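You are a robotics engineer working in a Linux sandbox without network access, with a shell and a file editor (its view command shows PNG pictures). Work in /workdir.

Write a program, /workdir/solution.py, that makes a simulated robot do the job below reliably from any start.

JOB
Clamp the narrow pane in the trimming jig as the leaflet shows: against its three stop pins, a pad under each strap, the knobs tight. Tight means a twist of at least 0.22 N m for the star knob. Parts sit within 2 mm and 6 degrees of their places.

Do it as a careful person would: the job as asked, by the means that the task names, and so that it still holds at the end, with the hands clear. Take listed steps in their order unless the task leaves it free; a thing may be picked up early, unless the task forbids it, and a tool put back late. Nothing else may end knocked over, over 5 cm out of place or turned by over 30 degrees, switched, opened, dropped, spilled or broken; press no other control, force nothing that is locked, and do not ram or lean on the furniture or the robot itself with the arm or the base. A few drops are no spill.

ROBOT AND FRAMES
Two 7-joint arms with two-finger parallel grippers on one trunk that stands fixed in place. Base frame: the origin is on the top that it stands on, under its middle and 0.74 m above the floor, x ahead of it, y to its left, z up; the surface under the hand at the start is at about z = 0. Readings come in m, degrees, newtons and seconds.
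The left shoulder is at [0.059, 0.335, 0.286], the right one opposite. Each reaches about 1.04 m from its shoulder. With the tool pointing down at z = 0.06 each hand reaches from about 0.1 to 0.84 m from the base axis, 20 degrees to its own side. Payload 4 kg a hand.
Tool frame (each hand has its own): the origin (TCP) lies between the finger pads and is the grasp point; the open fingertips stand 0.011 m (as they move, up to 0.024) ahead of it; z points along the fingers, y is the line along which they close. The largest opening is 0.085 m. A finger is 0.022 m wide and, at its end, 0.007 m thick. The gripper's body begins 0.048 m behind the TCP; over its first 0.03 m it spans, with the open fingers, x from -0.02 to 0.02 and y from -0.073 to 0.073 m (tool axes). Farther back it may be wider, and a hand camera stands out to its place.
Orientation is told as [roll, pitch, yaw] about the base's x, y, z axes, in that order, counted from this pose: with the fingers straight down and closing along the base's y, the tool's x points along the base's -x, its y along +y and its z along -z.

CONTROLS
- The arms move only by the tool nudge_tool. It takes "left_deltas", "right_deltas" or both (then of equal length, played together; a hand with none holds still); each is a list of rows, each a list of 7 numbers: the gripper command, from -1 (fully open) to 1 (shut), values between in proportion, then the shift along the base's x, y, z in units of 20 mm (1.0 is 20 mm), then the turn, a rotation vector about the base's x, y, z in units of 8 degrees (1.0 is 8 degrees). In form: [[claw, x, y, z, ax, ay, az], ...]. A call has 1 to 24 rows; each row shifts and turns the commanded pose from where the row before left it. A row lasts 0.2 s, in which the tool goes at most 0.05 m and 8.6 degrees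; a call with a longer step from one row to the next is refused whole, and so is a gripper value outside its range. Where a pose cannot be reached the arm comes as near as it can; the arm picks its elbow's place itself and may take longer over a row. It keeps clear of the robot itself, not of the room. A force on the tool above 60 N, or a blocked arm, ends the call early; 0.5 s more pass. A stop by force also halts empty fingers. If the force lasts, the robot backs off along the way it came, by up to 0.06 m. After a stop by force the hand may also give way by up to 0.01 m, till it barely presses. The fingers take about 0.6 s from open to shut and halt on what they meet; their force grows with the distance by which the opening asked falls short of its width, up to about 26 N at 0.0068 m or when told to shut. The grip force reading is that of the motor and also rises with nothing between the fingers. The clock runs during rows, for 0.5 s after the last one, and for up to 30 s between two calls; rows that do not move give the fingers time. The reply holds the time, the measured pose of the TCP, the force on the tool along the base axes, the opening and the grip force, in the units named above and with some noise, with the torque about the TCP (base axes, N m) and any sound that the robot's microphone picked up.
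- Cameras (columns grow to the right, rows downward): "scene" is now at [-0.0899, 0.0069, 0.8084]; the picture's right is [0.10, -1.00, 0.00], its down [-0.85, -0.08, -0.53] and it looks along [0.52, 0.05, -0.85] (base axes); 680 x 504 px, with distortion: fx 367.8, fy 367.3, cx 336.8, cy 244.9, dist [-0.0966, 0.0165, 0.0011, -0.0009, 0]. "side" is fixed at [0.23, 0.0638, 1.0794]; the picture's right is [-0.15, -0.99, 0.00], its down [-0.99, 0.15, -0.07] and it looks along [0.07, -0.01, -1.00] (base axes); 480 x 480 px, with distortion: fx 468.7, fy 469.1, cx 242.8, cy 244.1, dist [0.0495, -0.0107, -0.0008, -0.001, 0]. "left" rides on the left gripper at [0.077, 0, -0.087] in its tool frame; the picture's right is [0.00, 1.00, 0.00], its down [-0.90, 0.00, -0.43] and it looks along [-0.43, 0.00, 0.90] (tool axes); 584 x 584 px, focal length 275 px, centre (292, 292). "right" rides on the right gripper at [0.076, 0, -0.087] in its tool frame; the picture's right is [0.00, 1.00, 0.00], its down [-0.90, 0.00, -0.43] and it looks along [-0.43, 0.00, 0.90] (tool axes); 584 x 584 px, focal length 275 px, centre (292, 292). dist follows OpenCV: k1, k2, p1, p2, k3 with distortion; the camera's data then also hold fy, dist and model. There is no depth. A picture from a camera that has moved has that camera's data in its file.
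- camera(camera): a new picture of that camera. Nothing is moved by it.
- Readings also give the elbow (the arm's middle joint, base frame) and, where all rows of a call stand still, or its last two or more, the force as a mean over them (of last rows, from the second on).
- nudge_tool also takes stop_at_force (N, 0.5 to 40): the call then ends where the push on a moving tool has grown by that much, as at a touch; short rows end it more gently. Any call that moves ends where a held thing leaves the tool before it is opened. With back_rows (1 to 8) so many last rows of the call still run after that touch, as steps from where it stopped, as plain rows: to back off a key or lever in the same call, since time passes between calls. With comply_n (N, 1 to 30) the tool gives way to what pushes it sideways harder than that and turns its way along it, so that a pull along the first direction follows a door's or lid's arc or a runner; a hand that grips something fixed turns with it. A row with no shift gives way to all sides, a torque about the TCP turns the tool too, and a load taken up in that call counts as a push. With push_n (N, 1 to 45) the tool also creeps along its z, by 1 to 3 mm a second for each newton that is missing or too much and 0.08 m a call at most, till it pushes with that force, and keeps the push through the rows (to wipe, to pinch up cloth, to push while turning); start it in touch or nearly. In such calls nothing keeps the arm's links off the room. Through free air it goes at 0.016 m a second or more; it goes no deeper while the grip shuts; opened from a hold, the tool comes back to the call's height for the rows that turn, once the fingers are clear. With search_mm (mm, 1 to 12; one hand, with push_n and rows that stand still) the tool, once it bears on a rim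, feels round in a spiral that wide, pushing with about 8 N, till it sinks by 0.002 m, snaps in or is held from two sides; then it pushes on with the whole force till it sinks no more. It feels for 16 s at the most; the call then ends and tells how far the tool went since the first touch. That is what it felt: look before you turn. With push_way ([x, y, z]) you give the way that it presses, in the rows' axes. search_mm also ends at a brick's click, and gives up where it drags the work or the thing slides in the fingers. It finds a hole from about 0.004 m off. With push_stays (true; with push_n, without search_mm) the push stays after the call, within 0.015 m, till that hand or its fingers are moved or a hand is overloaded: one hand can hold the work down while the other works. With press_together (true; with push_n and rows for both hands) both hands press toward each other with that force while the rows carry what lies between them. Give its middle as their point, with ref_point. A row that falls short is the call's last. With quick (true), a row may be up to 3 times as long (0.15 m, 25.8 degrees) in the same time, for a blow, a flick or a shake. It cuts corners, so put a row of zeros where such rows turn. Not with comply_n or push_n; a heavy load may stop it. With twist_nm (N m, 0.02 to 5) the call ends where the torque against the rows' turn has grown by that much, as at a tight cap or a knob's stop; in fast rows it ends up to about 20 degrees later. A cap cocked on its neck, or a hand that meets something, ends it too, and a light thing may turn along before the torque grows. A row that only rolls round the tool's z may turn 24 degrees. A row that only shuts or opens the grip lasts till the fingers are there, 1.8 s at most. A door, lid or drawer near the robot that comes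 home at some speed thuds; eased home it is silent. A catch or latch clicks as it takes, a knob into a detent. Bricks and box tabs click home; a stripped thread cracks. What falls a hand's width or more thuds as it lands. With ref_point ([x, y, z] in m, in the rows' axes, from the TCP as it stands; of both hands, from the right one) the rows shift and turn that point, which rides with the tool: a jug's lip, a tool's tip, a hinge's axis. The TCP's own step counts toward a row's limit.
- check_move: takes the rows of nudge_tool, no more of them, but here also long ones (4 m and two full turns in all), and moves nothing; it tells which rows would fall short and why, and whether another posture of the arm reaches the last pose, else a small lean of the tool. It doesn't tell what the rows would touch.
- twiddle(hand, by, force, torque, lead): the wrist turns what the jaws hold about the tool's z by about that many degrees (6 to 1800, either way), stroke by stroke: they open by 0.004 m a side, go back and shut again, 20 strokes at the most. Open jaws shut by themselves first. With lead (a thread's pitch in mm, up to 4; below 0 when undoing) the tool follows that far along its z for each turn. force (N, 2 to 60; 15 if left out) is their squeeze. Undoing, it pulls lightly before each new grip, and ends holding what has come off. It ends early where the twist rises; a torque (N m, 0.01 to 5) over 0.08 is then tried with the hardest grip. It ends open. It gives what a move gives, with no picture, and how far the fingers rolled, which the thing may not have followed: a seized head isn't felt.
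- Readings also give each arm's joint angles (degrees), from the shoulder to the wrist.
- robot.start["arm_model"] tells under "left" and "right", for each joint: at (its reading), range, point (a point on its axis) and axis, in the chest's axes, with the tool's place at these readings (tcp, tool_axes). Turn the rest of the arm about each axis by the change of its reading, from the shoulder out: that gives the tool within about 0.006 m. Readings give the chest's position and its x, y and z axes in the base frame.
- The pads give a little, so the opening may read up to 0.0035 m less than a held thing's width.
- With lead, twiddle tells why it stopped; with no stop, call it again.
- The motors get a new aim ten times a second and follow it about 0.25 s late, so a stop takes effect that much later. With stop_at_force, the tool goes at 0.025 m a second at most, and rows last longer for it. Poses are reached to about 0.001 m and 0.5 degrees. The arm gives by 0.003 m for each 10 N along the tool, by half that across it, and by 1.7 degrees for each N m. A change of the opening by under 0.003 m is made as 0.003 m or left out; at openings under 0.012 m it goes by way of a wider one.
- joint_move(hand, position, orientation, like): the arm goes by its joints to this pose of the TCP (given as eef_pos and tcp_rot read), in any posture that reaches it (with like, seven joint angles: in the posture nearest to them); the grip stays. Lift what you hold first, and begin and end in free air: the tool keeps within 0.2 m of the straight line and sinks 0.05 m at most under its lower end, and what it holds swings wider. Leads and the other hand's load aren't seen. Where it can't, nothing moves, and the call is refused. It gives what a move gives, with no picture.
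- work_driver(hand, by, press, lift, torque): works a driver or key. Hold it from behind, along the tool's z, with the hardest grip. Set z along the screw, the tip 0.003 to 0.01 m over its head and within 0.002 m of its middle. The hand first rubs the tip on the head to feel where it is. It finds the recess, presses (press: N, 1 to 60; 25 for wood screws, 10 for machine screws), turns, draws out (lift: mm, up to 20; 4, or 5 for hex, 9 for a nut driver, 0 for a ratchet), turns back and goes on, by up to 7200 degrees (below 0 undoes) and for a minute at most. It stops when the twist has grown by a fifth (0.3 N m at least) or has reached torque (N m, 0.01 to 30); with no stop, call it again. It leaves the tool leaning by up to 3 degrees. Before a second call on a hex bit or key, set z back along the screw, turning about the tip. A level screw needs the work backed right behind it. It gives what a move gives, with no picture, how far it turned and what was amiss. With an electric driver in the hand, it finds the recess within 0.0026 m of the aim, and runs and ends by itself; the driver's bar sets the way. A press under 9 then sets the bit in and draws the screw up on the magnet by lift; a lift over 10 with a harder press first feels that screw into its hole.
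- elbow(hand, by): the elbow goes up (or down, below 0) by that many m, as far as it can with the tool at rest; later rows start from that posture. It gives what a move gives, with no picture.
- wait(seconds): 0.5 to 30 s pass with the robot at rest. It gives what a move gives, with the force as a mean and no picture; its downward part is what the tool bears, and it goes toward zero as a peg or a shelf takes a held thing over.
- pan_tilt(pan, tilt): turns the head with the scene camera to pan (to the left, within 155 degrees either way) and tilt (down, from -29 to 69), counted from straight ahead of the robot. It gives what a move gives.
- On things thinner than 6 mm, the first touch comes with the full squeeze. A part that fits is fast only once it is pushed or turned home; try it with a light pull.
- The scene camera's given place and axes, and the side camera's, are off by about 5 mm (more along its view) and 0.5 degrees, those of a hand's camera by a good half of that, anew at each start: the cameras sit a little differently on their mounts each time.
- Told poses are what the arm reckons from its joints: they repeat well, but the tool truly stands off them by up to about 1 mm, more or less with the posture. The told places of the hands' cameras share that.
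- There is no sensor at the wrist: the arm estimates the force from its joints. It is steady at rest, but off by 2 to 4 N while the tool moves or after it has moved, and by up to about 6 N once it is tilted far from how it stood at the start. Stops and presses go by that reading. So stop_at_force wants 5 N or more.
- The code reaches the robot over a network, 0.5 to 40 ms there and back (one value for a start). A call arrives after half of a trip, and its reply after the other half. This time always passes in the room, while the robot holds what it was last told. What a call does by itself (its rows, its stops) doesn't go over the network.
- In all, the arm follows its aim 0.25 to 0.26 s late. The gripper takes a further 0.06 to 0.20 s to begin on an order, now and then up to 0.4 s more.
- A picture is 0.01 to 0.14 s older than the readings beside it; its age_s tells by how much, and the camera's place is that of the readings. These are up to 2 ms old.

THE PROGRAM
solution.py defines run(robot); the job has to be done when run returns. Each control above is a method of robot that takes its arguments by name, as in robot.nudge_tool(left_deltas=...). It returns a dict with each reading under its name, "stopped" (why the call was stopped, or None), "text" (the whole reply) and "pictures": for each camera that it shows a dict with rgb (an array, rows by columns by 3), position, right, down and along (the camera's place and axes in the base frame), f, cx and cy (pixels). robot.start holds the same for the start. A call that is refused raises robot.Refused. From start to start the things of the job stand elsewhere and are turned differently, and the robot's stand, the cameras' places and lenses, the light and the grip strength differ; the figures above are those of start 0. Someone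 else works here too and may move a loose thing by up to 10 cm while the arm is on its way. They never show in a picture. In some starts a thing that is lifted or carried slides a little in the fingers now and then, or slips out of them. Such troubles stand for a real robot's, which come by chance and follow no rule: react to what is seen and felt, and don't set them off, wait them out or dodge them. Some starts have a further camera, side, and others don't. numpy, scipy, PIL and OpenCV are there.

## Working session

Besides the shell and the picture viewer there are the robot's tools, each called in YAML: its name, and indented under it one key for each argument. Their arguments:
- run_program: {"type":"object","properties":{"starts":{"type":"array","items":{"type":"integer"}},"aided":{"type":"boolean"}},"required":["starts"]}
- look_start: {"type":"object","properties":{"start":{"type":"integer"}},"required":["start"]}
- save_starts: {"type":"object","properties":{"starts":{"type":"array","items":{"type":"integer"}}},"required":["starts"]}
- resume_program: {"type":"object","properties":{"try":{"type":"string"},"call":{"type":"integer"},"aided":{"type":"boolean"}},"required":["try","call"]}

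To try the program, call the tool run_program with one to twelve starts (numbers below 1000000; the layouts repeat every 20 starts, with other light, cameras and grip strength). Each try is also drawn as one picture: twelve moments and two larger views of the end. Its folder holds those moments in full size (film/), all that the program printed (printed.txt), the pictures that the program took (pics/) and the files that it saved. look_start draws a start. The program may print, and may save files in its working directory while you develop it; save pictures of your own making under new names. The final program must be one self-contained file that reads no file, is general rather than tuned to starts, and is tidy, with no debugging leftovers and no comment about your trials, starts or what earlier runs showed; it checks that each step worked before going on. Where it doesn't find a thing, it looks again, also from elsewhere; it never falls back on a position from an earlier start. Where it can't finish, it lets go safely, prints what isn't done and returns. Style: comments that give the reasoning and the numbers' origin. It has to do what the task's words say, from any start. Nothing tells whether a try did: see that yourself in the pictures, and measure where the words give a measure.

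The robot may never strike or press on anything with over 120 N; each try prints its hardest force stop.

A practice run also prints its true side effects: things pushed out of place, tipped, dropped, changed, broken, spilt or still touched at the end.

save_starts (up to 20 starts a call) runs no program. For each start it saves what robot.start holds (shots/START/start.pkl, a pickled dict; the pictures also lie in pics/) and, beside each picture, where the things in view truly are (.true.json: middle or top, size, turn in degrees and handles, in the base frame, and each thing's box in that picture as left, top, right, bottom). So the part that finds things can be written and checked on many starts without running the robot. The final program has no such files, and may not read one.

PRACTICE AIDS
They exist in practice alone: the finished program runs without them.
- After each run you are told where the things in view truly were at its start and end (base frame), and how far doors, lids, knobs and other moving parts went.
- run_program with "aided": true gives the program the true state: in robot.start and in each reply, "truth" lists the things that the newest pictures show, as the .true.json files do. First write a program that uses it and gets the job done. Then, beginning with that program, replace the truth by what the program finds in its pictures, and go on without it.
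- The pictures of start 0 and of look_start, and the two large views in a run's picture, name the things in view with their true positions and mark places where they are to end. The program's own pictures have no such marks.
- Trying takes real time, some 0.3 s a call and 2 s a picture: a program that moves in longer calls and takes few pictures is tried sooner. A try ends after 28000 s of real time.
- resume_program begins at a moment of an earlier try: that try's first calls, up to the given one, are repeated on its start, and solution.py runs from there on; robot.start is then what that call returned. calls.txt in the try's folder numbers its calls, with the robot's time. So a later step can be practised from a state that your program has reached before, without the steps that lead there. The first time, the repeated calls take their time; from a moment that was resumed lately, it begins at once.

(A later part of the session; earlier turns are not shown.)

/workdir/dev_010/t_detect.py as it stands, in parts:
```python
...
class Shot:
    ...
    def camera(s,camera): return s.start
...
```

resume_program:
  try: "013_start27"
  call: 330
  aided: true

```text
start 27: the program ran to its end; ended at 975 s after 28 calls; force stops 0; side effects: none; picture: runs/015_start27/film.png
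truly, at the start (base frame, m): stop pin middle [0.344, 0.385, 0.017], turned 165.0 degrees; stop pin middle [0.361, 0.298, 0.017], turned -101.0 degrees; stop pin middle [0.489, 0.114, 0.023], turned -92.0 degrees; narrow framed pane middle [0.174, 0.254, 0.005], turned -69.0 degrees; plywood pad middle [0.144, -0.029, 0.006], turned 171.0 degrees; short clamp strap middle [0.397, -0.205, 0.006], turned -45.0 degrees; plywood pad middle [0.288, -0.234, 0.006], turned -7.0 degrees; short clamp strap middle [0.418, -0.323, 0.006], turned 61.0 degrees; star knob middle [0.186, -0.392, 0.011], turned -139.0 degrees; star knob middle [0.459, -0.44, 0.011], turned 1.0 degrees; pin block middle [0.491, 0.164, 0.01], turned -92.0 degrees; leaflet middle [0.636, 0.017, 0.133], turned -92.0 degrees
truly, at the end (base frame, m): stop pin middle [0.355, 0.084, 0.023], turned 136.0 degrees; stop pin middle [0.318, 0.05, 0.023], turned 48.0 degrees; stop pin middle [0.318, -0.05, 0.023], turned -121.0 degrees; narrow framed pane middle [0.355, 0.0, 0.025], turned -90.0 degrees; plywood pad middle [0.355, -0.044, 0.034], turned -90.0 degrees; short clamp strap middle [0.393, 0.045, 0.046], turned -89.0 degrees; plywood pad middle [0.355, 0.044, 0.034], turned -90.0 degrees; short clamp strap middle [0.392, -0.045, 0.046], turned -90.0 degrees; star knob middle [0.186, -0.392, 0.011], turned -139.0 degrees; star knob middle [0.399, 0.045, 0.063], turned 17.0 degrees; pin block middle [0.49, 0.164, 0.01], turned -92.0 degrees; leaflet middle [0.636, 0.017, 0.133], turned -92.0 degrees
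```

```bash
cd /workdir; cat runs/015_start27/exp.txt; cat runs/015_start27/printed.txt
```

```text
twiddle pos [0.3991, 0.0452, 0.0848] yaw 54.3 j7 -144.3 tz 0.02 F [0.7, -0.2, 0.3] knob (36.0, [[0.355, -0.044, 0.034], [0.355, 0.045, 0.034]]) it turns too hard, or the strokes slip, at about 0.35 N m 430.0 4
twiddle144 pos [0.3993, 0.0438, 0.0855] yaw 109.7 j7 -101.8 tz 0.08 F [-1.0, -0.2, 0.0] knob (32.0, [[0.355, -0.044, 0.034], [0.355, 0.044, 0.034]]) None 144.0 2
twiddle144 pos [0.398, 0.0462, 0.0862] yaw 122.2 j7 -91.8 tz -0.1 F [-0.2, -0.2, 1.4] knob (30.0, [[0.355, -0.044, 0.034], [0.355, 0.044, 0.034]]) None 144.0 2
twiddle144 pos [0.3991, 0.0439, 0.0865] yaw 125.4 j7 -89.1 tz -0.12 F [-0.1, -0.3, 0.9] knob (28.0, [[0.355, -0.044, 0.034], [0.355, 0.044, 0.034]]) None 144.0 2
twiddle144 pos [0.3983, 0.0455, 0.0871] yaw 125.4 j7 -90.0 tz -0.22 F [0.2, -0.1, 1.7] knob (25.0, [[0.355, -0.044, 0.034], [0.355, 0.044, 0.034]]) None 144.0 2
twiddle144 pos [0.3992, 0.0437, 0.0874] yaw 126.0 j7 -88.6 tz -0.18 F [0.1, -1.6, 1.1] knob (23.0, [[0.355, -0.044, 0.034], [0.355, 0.044, 0.034]]) None 144.0 2
twiddle144 pos [0.3989, 0.0452, 0.0877] yaw 125.8 j7 -89.9 tz -0.13 F [0.2, -0.9, 0.4] knob (22.0, [[0.355, -0.044, 0.034], [0.355, 0.044, 0.034]]) None 144.0 2
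twiddle144 pos [0.399, 0.0445, 0.0875] yaw 126.7 j7 -88.4 tz -0.15 F [0.2, -0.6, 1.1] knob (22.0, [[0.355, -0.044, 0.034], [0.355, 0.044, 0.034]]) None 144.0 2
twiddle864 pos [0.3993, 0.0456, 0.0896] yaw 27.1 j7 -170.8 tz -0.06 F [0.2, -0.7, 0.1] knob (18.0, [[0.355, -0.044, 0.034], [0.355, 0.044, 0.034]]) None 640.0 6
twiddle864 pos [0.3985, 0.0447, 0.09] yaw 139.3 j7 -79.1 tz -0.01 F [0.1, -0.8, -0.5] knob (17.0, [[0.355, -0.044, 0.034], [0.355, 0.044, 0.034]]) None 608.0 6
```

```bash
cd /workdir; for s in 20 21 22 23 24 25 26 27 28 33 36 37; do echo -n "$s: "; grep -o "grip_force[^,]*" runs/013_start$s/trail.txt | awk -F'[ :]+' '{print $NF}' | sort -n | tail -1;  grep -n twiddle runs/013_start$s/calls.txt | head -3 | tr '\n' ' '; grep -m1 -B12 twiddle runs/013_start$s/dev.txt | grep hop | tail -1 | cut -c1-40; done; head -c 1500 runs/013_start22/trail.txt
```

```text
20: 22.6
331:331 607.6 s twiddle 341:341 685.8 s twiddle 347:347 742.3 s twiddle       hop left [399. 144. 123.] 0 [  6. 
21: 37.6
407:407 771.4 s twiddle 416:416 848.7 s twiddle 427:427 907.1 s twiddle       hop left [349.  95. 123.] 0 [ 15. 
22: 36.6
334:334 574.1 s twiddle 340:340 648.0 s twiddle 346:346 692.2 s twiddle       hop right [398.  46. 123.] 0 [ 34.
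23: 35.6
395:395 713.1 s twiddle 401:401 787.1 s twiddle 407:407 831.2 s twiddle       hop right [399.  44. 123.] 0 [ 34.
24: 23.5
341:341 622.3 s twiddle 350:350 699.4 s twiddle 356:356 755.9 s twiddle       hop left [399.  45. 123.] 0 [ 22. 
25: 36.3
307:307 531.9 s twiddle 317:317 608.8 s twiddle 323:323 652.6 s twiddle       hop right [ 398. -105.  123.] 0 [ 
26: 26.6
311:311 536.5 s twiddle 317:317 611.1 s twiddle 326:326 699.7 s twiddle       hop left [399. 145. 123.] 0 [  6. 
27: 20.5
319:319 608.6 s twiddle 325:325 682.4 s twiddle 331:331 726.7 s twiddle       hop right [398.  45. 123.] 0 [ 34.
28: 34.6
420:420 807.2 s twiddle 428:428 882.5 s twiddle 435:435 969.5 s twiddle       hop right [ 349. -154.  123.] 0 [ 
33: 24.5
323:323 571.6 s twiddle 332:332 648.1 s twiddle 341:341 696.7 s twiddle       hop right [ 349. -155.  123.] 0 [ 
36: 23.6
345:345 648.5 s twiddle 351:351 721.8 s twiddle 357:357 766.2 s twiddle       hop right [398.  45. 123.] 0 [ 34.
37: 38.6
365:365 683.2 s twiddle 372:372 757.6 s twiddle 378:378 801.9 s twiddle       hop right [398. -55. 123.] 0 [ 21.
## 1 nudge_tool {'left_deltas': [-4.0, 0.0, 0.0, 1.58, 0.0, 0.0, 0.0]}
t: 1.4
left_eef_pos: [0.4346, 0.1497, 0.3311]
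left_tcp_rot: [0.1, 0.0, -0.1]
left_wrist_force: [-0.1, 0.6, -1.9]
left_torque: [-0.21, 0.03, -0.12]
left_opening: 0.0853
left_grip_force: 0.1
left_joint angles: [8.1, 16.3, -23.8, 84.4, 6.7, 80.8, 148.0]
left_elbow: [0.1747, 0.32, 0.6898]
right_eef_pos: [0.4124, -0.2033, 0.3414]
right_tcp_rot: [0.0, 0.0, -0.1]
right_wrist_force: [-0.2, 0.1, 0.0]
right_torque: [-0.01, -0.02, 0.0]
right_opening: 0.0853
right_grip_force: 0.1
right_joint angles: [-31.4, 21.6, -72.2, 89.1, 20.6, 84.3, 138.4]
right_elbow: [0.1818, -0.4159, 0.679]
left joints allow a turn about the tool's z of: [30.0, -340.0]
chest position: [0.0, -0.0, 0.2856]
chest axes: [[1.0, 0.0, 0.0], [0.0, 1.0, 0.0], [0.0, 0.0, 1.0]]
head pan, tilt: [-4.8, 68.8]
## 2 nudge_tool {'right_deltas': [-2.0, 0.0, 0.0, 0.0, 0.0, 0.0, 0.0]}
t: 2.3
left_eef_pos: [0.4346, 0.1497, 0.3309]
left_tcp_rot: [0.1, 0.0, -0.1]
left_wrist_force: [-0.1, 0.5, -2.0]
left_mean force: [-0.08, 0.57, -1.97]
left_torque: [-0.17, 0.05, -0.14]
left_opening: 0.0853
left_grip_force: 0.1
left_joint angles: [8.1, 16.3, -23.8, 84.4, 6.7, 80.8, 148.0]
left_elbow: [0.1747, 0.32, 0.6898]
right_eef_pos: [0.4124, -0.2034, 0.3413]
right_tcp_rot: [0.0, 0.0, -0.1]
right_wrist_force: [-0.1, 0.1, -0.1]
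right_mean force: [-0.16, 0.15, -0.03]
right_torque: [-0.02, -0.01, 0.0]
right_opening: 0.0853
right_grip_force: 0.0
right_joint angles: [-31.4, 21.6, -72.
```

```bash
cd /workdir; cat > solution.py <<'EOF'
import numpy as np
def run(robot):
    out=[]
    def P(*a): out.append(' '.join(map(str,a)))
    OPEN=1-2*51/85
    def rows(claw,deg,still=0,per=8,**kw):
        n=max(1,int(np.ceil(abs(deg)/per)))
        R=[[claw,0,0,0,0,0,deg/n/8]]*n+[[claw,0,0,0,0,0,0]]*still
        for i in range(0,len(R),24):
            r=robot.nudge_tool(right_deltas=R[i:i+24],**kw)
            if r['stopped']: break
        return r
    def knob():
        r=robot.camera(camera='right')
        ks=[t for t in r['truth'] if t['name']=='star knob' and abs(t['centre'][1]-0.045)<0.01]
        return (ks[0]['yaw'] if ks else None)
    def show(tag,r,k=None):
        P(tag,'yaw',r['right_tcp_rot'][2],'j7',r['right_joint angles'][6],'tz',r['right_torque'][2],'grip',r['right_grip_force'],'knob',k,r['stopped'],r.get('fingers rolled'),r.get('strokes'))
    try:
        r=robot.twiddle(hand='right',by=350,lead=1.25,torque=0.4); show('twiddle',r,knob())
        r=rows(OPEN,70-r['right_joint angles'][6],1)
        for i in range(4): r=rows(OPEN,-3,0); show('free',r)
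        r=rows(1,0); r=rows(1,0,2); show('shut',r,knob())
        for i in range(50):
            r=rows(1,-3,0); show('turn',r,knob())
        r=rows(OPEN,0); r=rows(OPEN,0,2); show('opened',r,knob())
        for i in range(4): r=rows(OPEN,-3,0); show('free',r)
        for i in range(4): r=rows(OPEN,3,0); show('free+',r)
        r=rows(1,0); r=rows(1,0,2); show('shut',r,knob())
        for i in range(40):
            r=rows(1,3,0); show('undo',r,knob())
        r=rows(OPEN,0)
    finally:
        open('exp.txt','w').write('\n'.join(out)+'\n')
EOF
```

```text
(no output)
```

resume_program:
  try: "013_start22"
  call: 345
  aided: true

```text
start 22: the program ran to its end; ended at 770 s after 205 calls; force stops 0; side effects: none; picture: runs/016_start22/film.png
truly, at the start (base frame, m): stop pin middle [0.328, 0.415, 0.017], turned -137.0 degrees; stop pin middle [0.512, 0.236, 0.017], turned 70.0 degrees; stop pin middle [0.425, 0.184, 0.017], turned -83.0 degrees; narrow framed pane middle [0.186, 0.257, 0.005], turned 64.0 degrees; plywood pad middle [0.179, -0.129, 0.006], turned -104.0 degrees; short clamp strap middle [0.37, -0.218, 0.006], turned 96.0 degrees; plywood pad middle [0.21, -0.229, 0.006], turned -9.0 degrees; short clamp strap middle [0.26, -0.299, 0.006], turned -65.0 degrees; star knob middle [0.3, -0.457, 0.011], turned 108.0 degrees; star knob middle [0.443, -0.353, 0.011], turned -54.0 degrees; pin block middle [0.405, 0.27, 0.01], turned -90.0 degrees; leaflet middle [0.609, -0.068, 0.133], turned -97.0 degrees
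truly, at the end (base frame, m): stop pin middle [0.318, 0.05, 0.023], turned 163.0 degrees; stop pin middle [0.355, 0.084, 0.023], turned 42.0 degrees; stop pin middle [0.319, -0.05, 0.023], turned -113.0 degrees; narrow framed pane middle [0.355, -0.001, 0.025], turned 90.0 degrees; plywood pad middle [0.356, 0.043, 0.034], turned -90.0 degrees; short clamp strap middle [0.393, -0.045, 0.046], turned -90.0 degrees; plywood pad middle [0.356, -0.046, 0.034], turned 90.0 degrees; short clamp strap middle [0.392, 0.045, 0.046], turned -90.0 degrees; star knob middle [0.399, 0.045, 0.063], turned -96.0 degrees; star knob middle [0.443, -0.353, 0.011], turned -54.0 degrees; leaflet middle [0.609, -0.068, 0.133], turned -97.0 degrees; pin block middle [0.405, 0.27, 0.01], turned -90.0 degrees
```

```bash
cd /workdir; cat runs/016_start22/exp.txt | cut -c1-90
```

```text
twiddle yaw 144.3 j7 -69.8 tz -0.04 grip 0.1 knob -97.0 None 350.0 3
free yaw -78.5 j7 40.0 tz 0.0 grip 0.1 knob None None None None
free yaw -81.7 j7 37.4 tz -0.01 grip 0.0 knob None None None None
free yaw -84.6 j7 35.0 tz 0.01 grip 0.2 knob None None None None
free yaw -87.5 j7 32.7 tz 0.04 grip 0.0 knob None None None None
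shut yaw -87.5 j7 32.8 tz 0.04 grip 36.0 knob -97.0 None None None
turn yaw -90.6 j7 30.3 tz 0.04 grip 35.8 knob -100.0 None None None
turn yaw -93.6 j7 27.9 tz 0.06 grip 36.4 knob -103.0 None None None
turn yaw -96.5 j7 25.6 tz -0.01 grip 35.6 knob -106.0 None None None
turn yaw -99.5 j7 23.2 tz 0.0 grip 35.3 knob -109.0 None None None
turn yaw -102.7 j7 20.6 tz 0.06 grip 36.0 knob -113.0 None None None
turn yaw -105.5 j7 18.3 tz 0.06 grip 36.4 knob -115.0 None None None
turn yaw -108.6 j7 15.8 tz -0.02 grip 35.8 knob -118.0 None None None
turn yaw -111.7 j7 13.4 tz -0.04 grip 35.6 knob -121.0 None None None
turn yaw -114.3 j7 11.3 tz -0.04 grip 35.7 knob -124.0 None None None
turn yaw -117.5 j7 8.7 tz -0.06 grip 35.4 knob -127.0 None None None
turn yaw -120.4 j7 6.3 tz -0.03 grip 35.6 knob -130.0 None None None
turn yaw -123.6 j7 3.8 tz 0.02 grip 35.8 knob -133.0 None None None
turn yaw -126.5 j7 1.4 tz 0.01 grip 36.1 knob -136.0 None None None
turn yaw -129.6 j7 -1.1 tz 0.03 grip 35.5 knob -139.0 None None None
turn yaw -132.5 j7 -3.4 tz 0.0 grip 35.9 knob -142.0 None None None
turn yaw -135.8 j7 -6.0 tz -0.04 grip 35.7 knob -145.0 None None None
turn yaw -138.5 j7 -8.2 tz -0.03 grip 36.0 knob -148.0 None None None
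turn yaw -141.4 j7 -10.4 tz 0.02 grip 36.2 knob -151.0 None None None
turn yaw -144.4 j7 -12.9 tz 0.01 grip 35.6 knob -154.0 None None None
turn yaw -147.6 j7 -15.6 tz 0.02 grip 36.2 knob -157.0 None None None
turn yaw -150.8 j7 -18.2 tz 0.01 grip 35.8 knob -160.0 None None None
turn yaw -153.7 j7 -20.5 tz 0.05 grip 36.2 knob -163.0 None None None
turn yaw -156.8 j7 -22.9 tz 0.03 grip 35.5 knob -166.0 None None None
turn yaw -159.8 j7 -25.4 tz 0.06 grip 36.1 knob -169.0 None None None
turn yaw -162.7 j7 -27.7 tz 0.11 grip 36.2 knob -172.0 None None None
turn yaw -165.6 j7 -30.0 tz 0.11 grip 36.4 knob -175.0 None None None
turn yaw -168.4 j7 -32.4 tz 0.16 grip 35.9 knob -177.0 None None None
turn yaw -171.4 j7 -34.9 tz 0.08 grip 35.8 knob 180.0 None None None
turn yaw -174.4 j7 -37.3 tz 0.07 grip 35.8 knob 177.0 None None None
turn yaw -177.3 j7 -39.6 tz 0.1 grip 35.6 knob 174.0 None None None
turn yaw 179.7 j7 -42.1 tz 0.08 grip 35.4 knob 171.0 None None None
turn yaw 176.9 j7 -44.3 tz 0.22 grip 36.2 knob 168.0 None None None
turn yaw 173.8 j7 -46.5 tz 0.17 grip 35.7 knob 165.0 None None None
turn yaw 170.7 j7 -49.1 tz 0.28 grip 35.9 knob 162.0 None None None
turn yaw 168.0 j7 -51.3 tz 0.27 grip 35.8 knob 160.0 None None None
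turn yaw 164.8 j7 -54.1 tz 0.35 grip 35.8 knob 159.0 None None None
turn yaw 161.9 j7 -56.4 tz 0.33 grip 35.8 knob 157.0 None None None
turn yaw 159.0 j7 -58.8 tz 0.38 grip 35.9 knob 155.0 None None None
turn yaw 156.1 j7 -61.2 tz 0.35 grip 35.7 knob 153.0 None None None
turn yaw 153.1 j7 -63.7 tz 0.37 grip 35.7 knob 150.0 None None None
turn yaw 150.1 j7 -66.1 tz 0.39 grip 36.2 knob 150.0 None None None
turn yaw 146.9 j7 -68.7 tz 0.39 grip 35.9 knob 148.0 None None None
turn yaw 143.8 j7 -71.3 tz 0.32 grip 35.4 knob 148.0 None None None
turn yaw 141.0 j7 -73.6 tz 0.36 grip 36.1 knob 148.0 None None None
turn yaw 138.2 j7 -75.9 tz 0.42 grip 35.9 knob 148.0 None None None
turn yaw 135.2 j7 -78.2 tz 0.47 grip 35.8 knob 147.0 None None None
turn yaw 132.0 j7 -80.8 tz 0.37 grip 35.8 knob 147.0 None None None
turn yaw 128.7 j7 -83.4 tz 0.29 grip 35.6 knob 147.0 None None None
turn yaw 126.0 j7 -85.7 tz 0.32 grip 36.1 knob 147.0 None None None
turn yaw 122.8 j7 -88.3 tz 0.38 grip 35.9 knob 146.0 None None None
opened yaw 122.3 j7 -88.7 tz 0.1 grip 0.1 knob 146.0 None None None
free yaw 119.4 j7 -91.1 tz 0.0 grip 0.0 knob None None None None
free yaw 116.3 j7 -93.5 tz 0.02 grip 0.0 knob None None None None
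free yaw 113.3 j7 -96.0 tz 0.01 grip 0.0 knob None None None None
free yaw 110.4 j7 -98.4 tz 0.0 grip 0.0 knob None None None None
free+ yaw 113.3 j7 -96.0 tz 0.0 grip 0.1 knob None None None None
free+ yaw 116.2 j7 -93.7 tz 0.06 grip 0.0 knob None None None None
free+ yaw 119.4 j7 -91.1 tz 0.1 grip 0.0 knob None None None None
free+ yaw 122.3 j7 -88.8 tz 0.1 grip 0.1 knob None None None None
shut yaw 122.2 j7 -88.8 tz 0.13 grip 35.6 knob 146.0 None None None
undo yaw 124.6 j7 -86.9 tz -0.34 grip 36.0 knob 147.0 None None None
undo yaw 127.8 j7 -84.2 tz -0.19 grip 35.7 knob 150.0 None None None
undo yaw 130.7 j7 -81.8 tz -0.21 grip 35.5 knob 153.0 None None None
undo yaw 133.9 j7 -79.2 tz -0.23 grip 36.0 knob 156.0 None None None
undo yaw 136.9 j7 -76.8 tz -0.26 grip 36.1 knob 159.0 None None None
undo yaw 139.8 j7 -74.7 tz -0.21 grip 36.3 knob 162.0 None None None
undo yaw 143.1 j7 -72.1 tz -0.22 grip 35.8 knob 165.0 None None None
undo yaw 146.0 j7 -69.7 tz -0.1 grip 35.6 knob 168.0 None None None
undo yaw 149.0 j7 -67.3 tz -0.05 grip 36.0 knob 171.0 None None None
undo yaw 152.3 j7 -64.7 tz -0.13 grip 35.6 knob 174.0 None None None
undo yaw 155.0 j7 -62.5 tz -0.08 grip 35.8 knob 177.0 None None None
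undo yaw 158.2 j7 -59.9 tz -0.12 grip 35.9 knob 180.0 None None None
undo yaw 161.3 j7 -57.4 tz -0.09 grip 35.5 knob -177.0 None None None
undo yaw 164.1 j7 -55.2 tz -0.07 grip 35.4 knob -174.0 None None None
undo yaw 167.3 j7 -52.6 tz -0.1 grip 35.8 knob -171.0 None None None
undo yaw 170.4 j7 -50.2 tz -0.07 grip 35.8 knob -168.0 None None None
undo yaw 173.4 j7 -47.8 tz -0.05 grip 35.3 knob -165.0 None None None
undo yaw 176.1 j7 -45.6 tz -0.03 grip 36.0 knob -162.0 None None None
undo yaw 179.2 j7 -43.1 tz 0.05 grip 35.7 knob -159.0 None None None
undo yaw -177.8 j7 -40.7 tz 0.03 grip 36.2 knob -156.0 None None None
undo yaw -174.6 j7 -38.2 tz 0.0 grip 36.0 knob -153.0 None None None
undo yaw -171.7 j7 -35.8 tz -0.02 grip 36.0 knob -150.0 None None None
undo yaw -168.8 j7 -33.5 tz -0.07 grip 35.9 knob -147.0 None None None
undo yaw -165.8 j7 -31.1 tz 0.01 grip 35.5 knob -144.0 None None None
undo yaw -162.6 j7 -28.6 tz -0.02 grip 35.8 knob -141.0 None None None
undo yaw -159.7 j7 -26.2 tz 0.0 grip 35.5 knob -138.0 None None None
undo yaw -156.9 j7 -24.0 tz 0.01 grip 35.8 knob -135.0 None None None
undo yaw -153.7 j7 -21.3 tz 0.03 grip 35.5 knob -132.0 None None None
undo yaw -150.5 j7 -18.7 tz -0.02 grip 35.6 knob -129.0 None None None
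undo yaw -147.7 j7 -16.2 tz -0.03 grip 35.9 knob -126.0 None None None
undo yaw -144.8 j7 -13.9 tz 0.0 grip 36.1 knob -123.0 None None None
undo yaw -141.7 j7 -11.5 tz 0.0 grip 36.4 knob -120.0 None None None
undo yaw -138.7 j7 -9.2 tz 0.01 grip 36.1 knob -117.0 None None None
undo yaw -135.8 j7 -6.7 tz 0.03 grip 36.0 knob -114.0 None None None
undo yaw -132.8 j7 -4.3 tz 0.0 grip 35.5 knob -111.0 None None None
undo yaw -129.7 j7 -1.8 tz 0.03 grip 36.1 knob -108.0 None None None
undo yaw -126.6 j7 0.6 tz 0.13 grip 36.2 knob -105.0 None None None
undo yaw -123.8 j7 2.8 tz 0.09 grip 35.7 knob -102.0 None None None
undo yaw -120.6 j7 5.4 tz 0.02 grip 35.5 knob -99.0 None None None
undo yaw -117.8 j7 7.6 tz 0.03 grip 35.5 knob -96.0 None None None
```

```bash
cd /workdir; cat dev/p6_world.py
```

```text
# ----------------------------------------------------------------------------
# The bench as it was last seen.
# ----------------------------------------------------------------------------
class Seat:
    """A part's place in the jig.  entry is the height over it at which the part first meets
    the jig, drop the height at which it is let go, and under are the seats that it covers."""

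    def __init__(self, name, kind, place, turns, entry, drop, under=()):
        self.name, self.kind, self.pose, self.turns = name, kind, flat(*place), turns
        self.entry, self.drop, self.under = entry, drop, under
        self.thing = None    # the part that is in or near it
        self.good = False    # whether that part was last seen to sit right
        self.tight = kind is not KNOB
        self.misplaced = False  # whether it was seen from several sides not to
        self.puts = 0        # how often a part was put there

    def off(self, T):
        """How far a part at T (jig's frame) is out of place, as a share of the job's 2 mm and 6 degrees."""
        if self.kind is PANE:
            return max(PANE.shape.placed(T)[0].gap(np.c_[HOLES, [5.0] * 3]).max() - 9, 0) / 2
        local, period = inv(self.pose) @ T, self.kind.rests[0].period
        turn = abs(wrap(heading(local[:, 0]), period)) if period >= 180 else 0
        return max(norm(local[:2, 3]) / 2, turn / 6)

    def leeway(self, covered):
        """The share of that which is let pass.  Pins, straps and knobs are held in place by their
        holes.  The pane and the pads may yet creep by 0.5 mm, and are measured within 0.4 mm, so
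        they get half of it for as long as it is easy to put them in again."""
        return 0.5 if self.kind in (PANE, PAD) and not (self.good or covered) and self.puts < 3 else 0.95


def leaflet_steps():
    """The seats in the order of the leaflet."""
    sides = ("left", "right")
    pins = [Seat(f"{name} stop pin", PIN, (*hole, -SHANK), range(0, 360, 30), SHANK, 2.0)
            for name, hole in zip(("end", "left", "right"), HOLES)]
    pane = Seat("pane", PANE, (0, 0, 0), (0, 180), 20, 0.6)
    pads = [Seat(f"{side} pad", PAD, (0, y, GLASS), (0, 180), 0, 1.0, [pane]) for side, (_, y) in zip(sides, STUDS)]
    straps = [Seat(f"{side} strap", STRAP, (*stud, HEEL), (0,), STUD_TOP - HEEL, 1.2, [pane, pad])
              for side, stud, pad in zip(sides, STUDS, pads)]
    knobs = [Seat(f"{side} star knob", KNOB, (*stud, THREAD), range(0, 360, 30), STUD_TOP - THREAD, 0, [strap, *strap.under])
             for side, stud, strap in zip(sides, STUDS, straps)]
    return [*pins, pane, *pads, *straps, *knobs]


class Bench:
    def __init__(self, robot):
        self.robot = robot
        self.readings = dict(robot.start)
        self.hands = [Hand(side, robot, self.readings) for side in ("left", "right")]
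        self.jig = self.leaflet = None
        self.seats = leaflet_steps()
        self.clutter, self.things = [], []  # things are the loose parts

    def other(self, hand):
        return self.hands[hand is self.hands[0]]

    def surroundings(self):
        return (LEAFLET.placed(self.leaflet) if self.leaflet is not None else []) + self.clutter

    def seated(self):
        return [seat.thing for seat in self.seats if seat.thing]

    def standing(self, but=None):
        """The solids of all that stands on the bench."""
        return ((JIG.placed(self.jig) if self.jig is not None else []) + self.surroundings()
                + [solid for thing in self.things + self.seated() if thing is not but for solid in thing.solids])

    def on_jig(self, point, margin=0.0):
        return JIG.solids[0].gap(apply(inv(self.jig), point) * (1, 1, 0) - 10 * EZ) < margin

    def loose(self, kind):
        """The loose parts of a kind, the surest first."""
        return sorted((thing for thing in self.things if thing.kind is kind), key=lambda thing: -thing.quality - thing.score)

    def missing(self, kind):
        """How many of the parts of a kind that the job needs are nowhere known."""
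        return sum(seat.kind is kind and not seat.thing for seat in self.seats) - len(self.loose(kind))

    def in_the_way(self, seat):
        """What has to go before a seat is worked on: loose parts on the jig, and parts that cover it; the topmost first."""
        strays = [thing for thing in self.things if thing.kind is not BLOCK and self.on_jig(thing.middle)]
        return sorted(strays + [cover.thing for cover in self.covers(seat)], key=lambda thing: -thing.middle[2])

    def remove(self, thing):
        self.things = [other for other in self.things if other is not thing]
        for seat in self.seats:
            if seat.thing is thing:
                seat.thing, seat.good, seat.tight = None, False, seat.kind is not KNOB

    def covers(self, seat):
        """The seats whose parts lie over a seat."""
        return [other for other in self.seats if other.thing and seat in other.under]

    def next_seat(self):
        """The first seat that needs work.  What is under a tight knob stays as it is."""
        clamped = [under for seat in self.seats if seat.kind is KNOB and seat.tight for under in (seat, *seat.under)]
        return next((seat for seat in self.seats if not (seat.good and seat.tight) and seat not in clamped), None)

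    def floors(self, kind, rest, point):
        """The heights on which a part may stand at a point."""
        if self.on_jig(point):
            # One that slips out of the fingers just over its seat falls into it.
            seats = [seat for seat in self.seats if seat.kind is kind and rest is kind.rests[0] and not seat.thing
                     and norm((apply(inv(self.jig @ seat.pose), point))[:2]) < 20]
            return list({PLATE, *(PLATE + seat.pose[2, 3] for seat in seats),
                         *(PLATE + GLASS for seat in self.seats if seat.kind is PANE and seat.thing)})
        for block in self.loose(BLOCK):
            local = apply(inv(block.T), point) * (1, 1, 0)
            if rest is PIN.rests[0] and min(norm(local - y * EY) for y in BLOCK_HOLES) < 14:
                return [20 - SHANK]
            if not kind.grey and BLOCK.shape.solids[0].gap(local + 10 * EZ) < 0:
                return [0.0, 20.0]
        return [0.0]

    def look(self, hand=None):
        """A picture from a hand's camera, or from the head's."""
        name = hand.side if hand else "scene"
        blockers = list(TRUNK)
        for each in self.hands:
            if each is hand:
                blockers += [solid.moved(hand.tool) for solid in finger_solids(round(hand.opening)) + [PALM]]
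                blockers.append(hand.arm.column)
            else:
                blockers += each.solids()
        view = View(self.robot.camera(camera=name)["pictures"][name], blockers)
        if hand and hand.mount is not None:
            view.frame = hand.tool @ hand.mount
        return view

    def overview(self, pan):
        """A picture from the head, whose error of place is taken out by the jig, once that is known."""
        self.readings.update(self.robot.pan_tilt(pan=pan, tilt=62))
        view = self.look()
        if self.jig is not None:
            hiding = [solid for thing in self.seated() for solid in thing.solids]
            T, _ = best_move(view, JIG, self.jig, plane_moves(self.jig, (15, 2), (15, 2), (1, 1)), hiding)
            T, quality = fit([view], JIG, T, (5, 5, 0, 0, 0, 1), others=hiding)
            if quality > 0.4:
                view.frame = self.jig @ inv(T) @ view.frame
        return view

    def notice(self, view, wanted=None):
        """Bring the loose things that a picture takes in up to date, taking more pains over the wanted kind."""
        bases, seated = JIG.placed(self.jig), [solid for thing in self.seated() for solid in thing.solids]
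        known = self.surroundings() + [solid for hand in self.hands for solid in hand.load_solids()]
        top = view.covered([PLATE_TOP.moved(self.jig)]) & ~view.covered(bases[1:] + seated + view.blockers)
        bare = bare_plate(view, top)
        for kind in KINDS:
            taken = view.covered(view.blockers + known + [solid for thing in self.seated() if thing.kind is kind for solid in thing.solids])
            if kind.grey:
                taken |= view.covered(bases + seated) & ~top
            taken = cv2.dilate(taken.astype(np.uint8), np.ones((3 + 2 * kind.grey,) * 2, np.uint8)) > 0
            others = known + bases + seated
            found = find_parts(view, kind, taken, view.covered(bases), bare, others, self.floors, kind is wanted)
            found = [thing for thing in found if self.credible(thing)]
            for old in self.loose(kind):
                leeway = 0.03 * (old.distance + norm(old.middle - view.eye))
                twin = min(found, key=lambda thing: norm(thing.middle - old.middle), default=None)
                apart = norm(twin.middle - old.middle) if twin else np.inf
                if apart < leeway / 2 and old.distance < 0.6 * twin.distance:
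                    found.remove(twin)  # the earlier, nearer sight of it is the better one
                elif apart < 10 + leeway:
                    self.remove(old)
                elif self.plainly_shows(view, old, others):
                    # A shadow or a neighbour may spoil its patch of colour while its edges still show.
                    old.refit([view], others)
                    if old.quality < 0.75:
                        self.remove(old)
            self.things += found
            (bases if kind is BLOCK else known).extend(solid for thing in self.loose(kind) for solid in thing.solids)
        print("      things:", "; ".join("%s%s%s %s %.2f/%.2f" % (t.kind.name, "" if t.rest is t.kind.rests[0] else " " + t.rest.name.upper(), " ASKEW" * t.askew, t.middle.round(), t.score, t.quality) for t in self.things))  # dev

    def credible(self, thing):
        """True parts mostly fit their edges with a quality over 0.7, look-alikes under 0.6.  Less
        will do with a good patch of colour, or where an earlier picture showed the part too."""
        if any(norm(old.middle - thing.middle) < 6 for old in self.loose(thing.kind)):
            return thing.quality > 0.55
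        return thing.quality > (0.7 if thing.askew else np.clip(1.3 - thing.score, 0.5, 0.75))

    @staticmethod
    def plainly_shows(view, thing, others):
        """Whether a picture would have shown a thing well, if it were still there."""
        outline = apply(thing.ground, np.vstack(patch(thing.rest.half, thing.rest.height, 4)))
        sight = thing.middle - view.eye
        return norm(sight[:2]) < view.eye[2] and norm(sight) < 1.5 * thing.distance + 150 and view.sees(outline, others).mean() > 0.8

    def refit_jig(self, view):
        """The jig as a hand sees it from where it is, which takes out the arm's own error."""
        hiding = [solid for thing in self.things + self.seated() for solid in thing.solids]
        hiding += [solid for hand in self.hands for solid in hand.load_solids()]
        T, quality = fit([view], JIG, self.jig, (1, 1, 0.3, 0, 0, 0.2), others=hiding)
        print("      jig", (T[:3, 3] - self.jig[:3, 3]).round(2), round(heading(T[:, 0]), 2), round(quality, 2))  # dev
        return T if quality > 0.25 else self.jig

    def judge(self, view):
        """Measure the seated parts that a picture shows well enough.  Returns, for each of
        their seats, whether the part was found there at all."""
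        to_jig, found = self.jig @ inv(self.refit_jig(view)), {}
        view.frame = to_jig @ view.frame
        for seat in self.seats:
            if seat.thing:
                shape, T, others = seat.kind.shape, seat.thing.T, self.standing(seat.thing)
                bare, trace = Trace(view, shape, T), Trace(view, shape, T, others)
                if bare.weight.sum() < 0.7 * bare.possible or trace.weight.sum() < 0.3 * bare.possible:
                    continue
                turn = 6 * (seat.kind is not PIN)
                spread = (2, 2, 2 * (seat.kind is KNOB), 0, 0, turn)
                T, quality = fit([view], shape, T, spread, others=others, reaches=(2, 1.2, 1))
                if quality < 0.7:
                    wider, _ = best_move(view, shape, T, plane_moves(T, (7, 0.7), (7, 0.7), (2 * turn, 1.5)), others, 1.0)
                    T, quality = max((T, quality + 0.05), fit([view], shape, wider, spread, others=others, reaches=(2, 1.2, 1)),
                                     key=lambda option: option[1])
                if quality < 0.5 and self.covers(seat):
                    continue  # in the shadow of what lies on it, which is judged in its turn
                found[seat] = quality > 0.5
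                if found[seat]:
                    seat.thing.T = T
                seat.good = found[seat] and seat.off(inv(self.jig) @ T) < seat.leeway(self.covers(seat))
                print("      judge %s %s %.1f q%.2f off %.2f" % (seat.name, (inv(self.jig @ seat.pose) @ T)[:3, 3].round(1), heading((inv(self.jig) @ T)[:, 0]), quality, seat.off(inv(self.jig) @ T)), "" if seat.good else "NOT GOOD")  # dev
        return found


# ----------------------------------------------------------------------------
# Postures, and ways across the bench.
# ----------------------------------------------------------------------------
SWINGS = np.array([15.0, 5, 25, 35, 50, -5, -15, -25, -40])
CARRY = 55.0  # fingers and loads travel this high: 15 mm over a pin that stands in its block


class Ways:
    def __init__(self, bench):
        self.bench = bench

    def room(self, hand, joints, tools, other_arm, fingers=True):
        """The least gap of an arm, in a row of postures, to the robot's other parts and the leaflet."""
        elbows, wrists, _ = hand.arm.chain(joints)
        shares = np.linspace(0, 1, 8)[:, None, None]
        links = np.vstack([(elbows + shares * (wrists - elbows)).reshape(-1, 3),
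                           (elbows + 0.6 * shares * (hand.arm.shoulder - elbows)).reshape(-1, 3)])
        solids = hand_solids(min(hand.opening, 60)) if fingers else [PALM] + WRIST
        skin = np.vstack([solid.points for solid in solids] + [solid.wire[::3] for solid in WRIST])
        skin = (skin @ tools[:, :3, :3].transpose(0, 2, 1) + tools[:, None, :3, 3]).reshape(-1, 3)
        low, high = np.minimum(skin.min(0), links.min(0)) - 100, np.maximum(skin.max(0), links.max(0)) + 100
        body = [solid for solid in TRUNK + other_arm if (solid.low < high).all() and (solid.high > low).all()]
        if self.bench.leaflet is not None:
            body += LEAFLET.placed(self.bench.leaflet)
        gaps = [min(solid.gap(links).min() - LINK, solid.gap(skin).min()) for solid in body]
        return min(gaps + [hand.arm.column.gap(skin).min(), links[:, 2].min() - LINK - CARRY])

    def posture(self, hand, *targets):
        """The easiest posture at the first of some tool poses that also serves for the others,
        with the other arm parked, and its cost; (None, inf) where there is none.  At the others
        the fingers are at their work, and it is for the caller to see to their room."""
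        options, other = [], self.bench.other(hand)
        other_arm, targets = other.parked or other.solids(), np.array(targets)
        for flipped in (False, True):
            sets = np.array([hand.arm.solve(T, SWINGS, flipped) for T in targets])
            cost = np.max([hand.arm.strain(joints) for joints in sets], 0) + np.abs(SWINGS - 15) / 40
            cost[np.abs(sets - sets[0]).max((0, 2)) > 60] = np.inf
            options += zip(cost, sets.transpose(1, 0, 2))
        for cost, joints in sorted(options, key=lambda option: option[0])[:4]:
            if cost < np.inf:
                room = min(self.room(hand, joints[k:k + 1], targets[k:k + 1], other_arm, k == 0) for k in range(len(targets)))
                # The leaflet's place and the arm's model are each good to 8 mm.
                if room > 15:
                    return joints[0], cost + max(40 - room, 0) / 10
        return None, np.inf

    @staticmethod
    def hops(hand, target, joints, vias):
        """Poses and postures along straight legs, close enough that moving by the joints
        keeps near the line.  The last joint turns evenly, so it never has to pass its end."""
        start = hand.tool
        line = [start[:3, 3], *vias, target[:3, 3]]
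        tilting = angle_between(start[:3, 2], target[:3, 2]) / (len(line) - 1)
        places = [a + (b - a) * k / count for a, b in zip(line, line[1:])
                  for count in [int(max(norm(b - a) / 170, tilting / 35)) + 1] for k in range(1, count + 1)]
        hops = [(start, hand.joints)]
        for k, place in enumerate(places[:-1]):
            wish = hops[-1][1] + (joints - hops[-1][1]) / (len(places) - k)
            axis = unit(start[:3, 2] + (k + 1) / len(places) * (target[:3, 2] - start[:3, 2]))
            T = pose(place, angle_between(-EZ, axis) * unit(np.cross(-EZ, axis))) @ DOWN
            sets = np.vstack([hand.arm.solve(T, SWINGS, flipped) for flipped in (False, True)])
            sets[:, 6] = wish[6]
            cost = hand.arm.strain(sets) + np.abs(sets - wish).sum(1) / 40
            if cost.min() == np.inf:
                return None
            T[:3, :3] = hand.arm.chain(sets[cost.argmin()])[2][0, :3, :3]
            hops.append((T, sets[cost.argmin()]))
        return hops + [(target, joints)]

    def is_free(self, hand, hops, room):
        """Whether the hand, its load and the arm pass everything on these hops, the arm with so much room."""
        path, tools = [], []
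        for (Ta, a), (Tb, b) in zip(hops, hops[1:]):
            shares = np.linspace(0, 1, int(norm(Tb[:3, 3] - Ta[:3, 3]) / 12 + np.abs(b - a).max() / 8) + 2)[:, None]
            joints = a + shares * (b - a)
            T = hand.arm.chain(joints)[2]
            T[:, :3, 3] += (1 - shares) * (Ta[:3, 3] - T[0, :3, 3]) + shares * (Tb[:3, 3] - T[-1, :3, 3])
            path.append(joints)
            tools.append(T)
        path, tools = np.vstack(path), np.vstack(tools)
        skin = [solid.wire[::2] for solid in hand_solids(hand.opening)]
        if hand.load:
            skin += [solid.wire for solid in hand.load.kind.shape.placed(hand.grasp)]
        skin = np.vstack(skin) @ tools[:, :3, :3].transpose(0, 2, 1) + tools[:, None, :3, 3]
        # The ends are where they are; the way between may not come nearer than they do.
        if skin[..., 2].min() < min(CARRY - 5, skin[[0, -1], :, 2].min() - 2):
            return False
        low = skin[skin[..., 2] < 105]
        for solid in self.bench.standing():
            near = low[((low > solid.low - 12) & (low < solid.high + 12)).all(1)]
            if len(near) and solid.gap(near).min() < min(12, solid.gap(skin[[0, -1]]).min() - 1):
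                return False
        other_arm = self.bench.other(hand).solids()
        return self.room(hand, path, tools, other_arm) > min(room, self.room(hand, path[[0, -1]], tools[[0, -1]], other_arm) - 5)

    def travel(self, hand, target, joints):
        """Take a hand through free air to a pose, by the shortest and lowest way that is free."""
        a, b = hand.tool[:3, 3], target[:3, 3]
        level = max(a[2], b[2])
        ways = [[]] + [[(a + b) / 2 * (1, 1, 0) + z * EZ] for z in (level + 15, level + 45)]
        ways += [[np.r_[a[:2], z], np.r_[b[:2], z]] for z in (level + 15, level + 45)]
        ways += [[np.array([x, y, z])] for x in (220.0, 320, 420) for y in np.arange(-700.0, 701, 100) for z in (level + 10, level + 90)]
        ways += [[np.r_[a[:2], z], *via, np.r_[b[:2], z]] for z in (230, 350)
                 for via in [[]] + [[np.array([380, y, z])] for y in (-400, 0, 400)]]
        # A leaning hand may have to back out from beside the leaflet first, or to come in there last.
        out, back = [a - 100 * hand.tool[:3, 2]], [b - 100 * target[:3, 2]]
        ways += [out, back, out + back]
        ways.sort(key=lambda vias: np.linalg.norm(np.diff([a, *vias, b], axis=0), axis=1).sum() + 40 * len(vias))
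        for room, vias in itertools.product((30, 14), ways):
            hops = self.hops(hand, target, joints, vias)
            if hops and self.is_free(hand, hops, room):
                try:
                    for hop in hops[1:]:
                        hand.hop(*hop)
                    return
                except self.bench.robot.Refused:
                    print("      REFUSED", hop[0][:3, 3].round(), hop[1].round())  # dev
                    continue  # the robot knows its body better; another way may suit it
        raise Trouble(f"the {hand.side} arm found no free way to {b.round()}")

    def go(self, hand, target, joints):
        """Travel with the other arm out of the way."""
        self.park(self.bench.other(hand))
        self.travel(hand, target, joints)

    def effort(self, hand, joints):
        """A cost for getting into a posture, more if the arms have to change over."""
        return np.abs(joints - hand.joints).sum() / 400 + (not self.bench.other(hand).is_parked)

    def overhead(self, hands, place, yaws=range(0, 360, 30), roll=None):
        """The easiest downward pose at a place, as (hand, pose, posture); roll sets the last joint."""
        options = []
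        for hand, yaw in itertools.product(hands, yaws):
            T = flat(*place, yaw) @ DOWN
            joints, cost = self.posture(hand, T)
            if joints is not None:
                if roll is not None:
                    sign = hand.arm.signs[6]
                    T, joints = T @ flat(0, 0, 0, roll - sign * joints[6]), np.r_[joints[:6], sign * roll]
                options.append((cost + self.effort(hand, joints), hand, T, joints))
        if not options:
            raise Trouble(f"no hand reaches over {np.round(place)}")
        return min(options, key=lambda option: option[0])[1:]

    def park(self, hand):
        if not hand.is_parked:
            self.travel(*self.overhead([hand], hand.berth))
        hand.parked = hand.solids()
```

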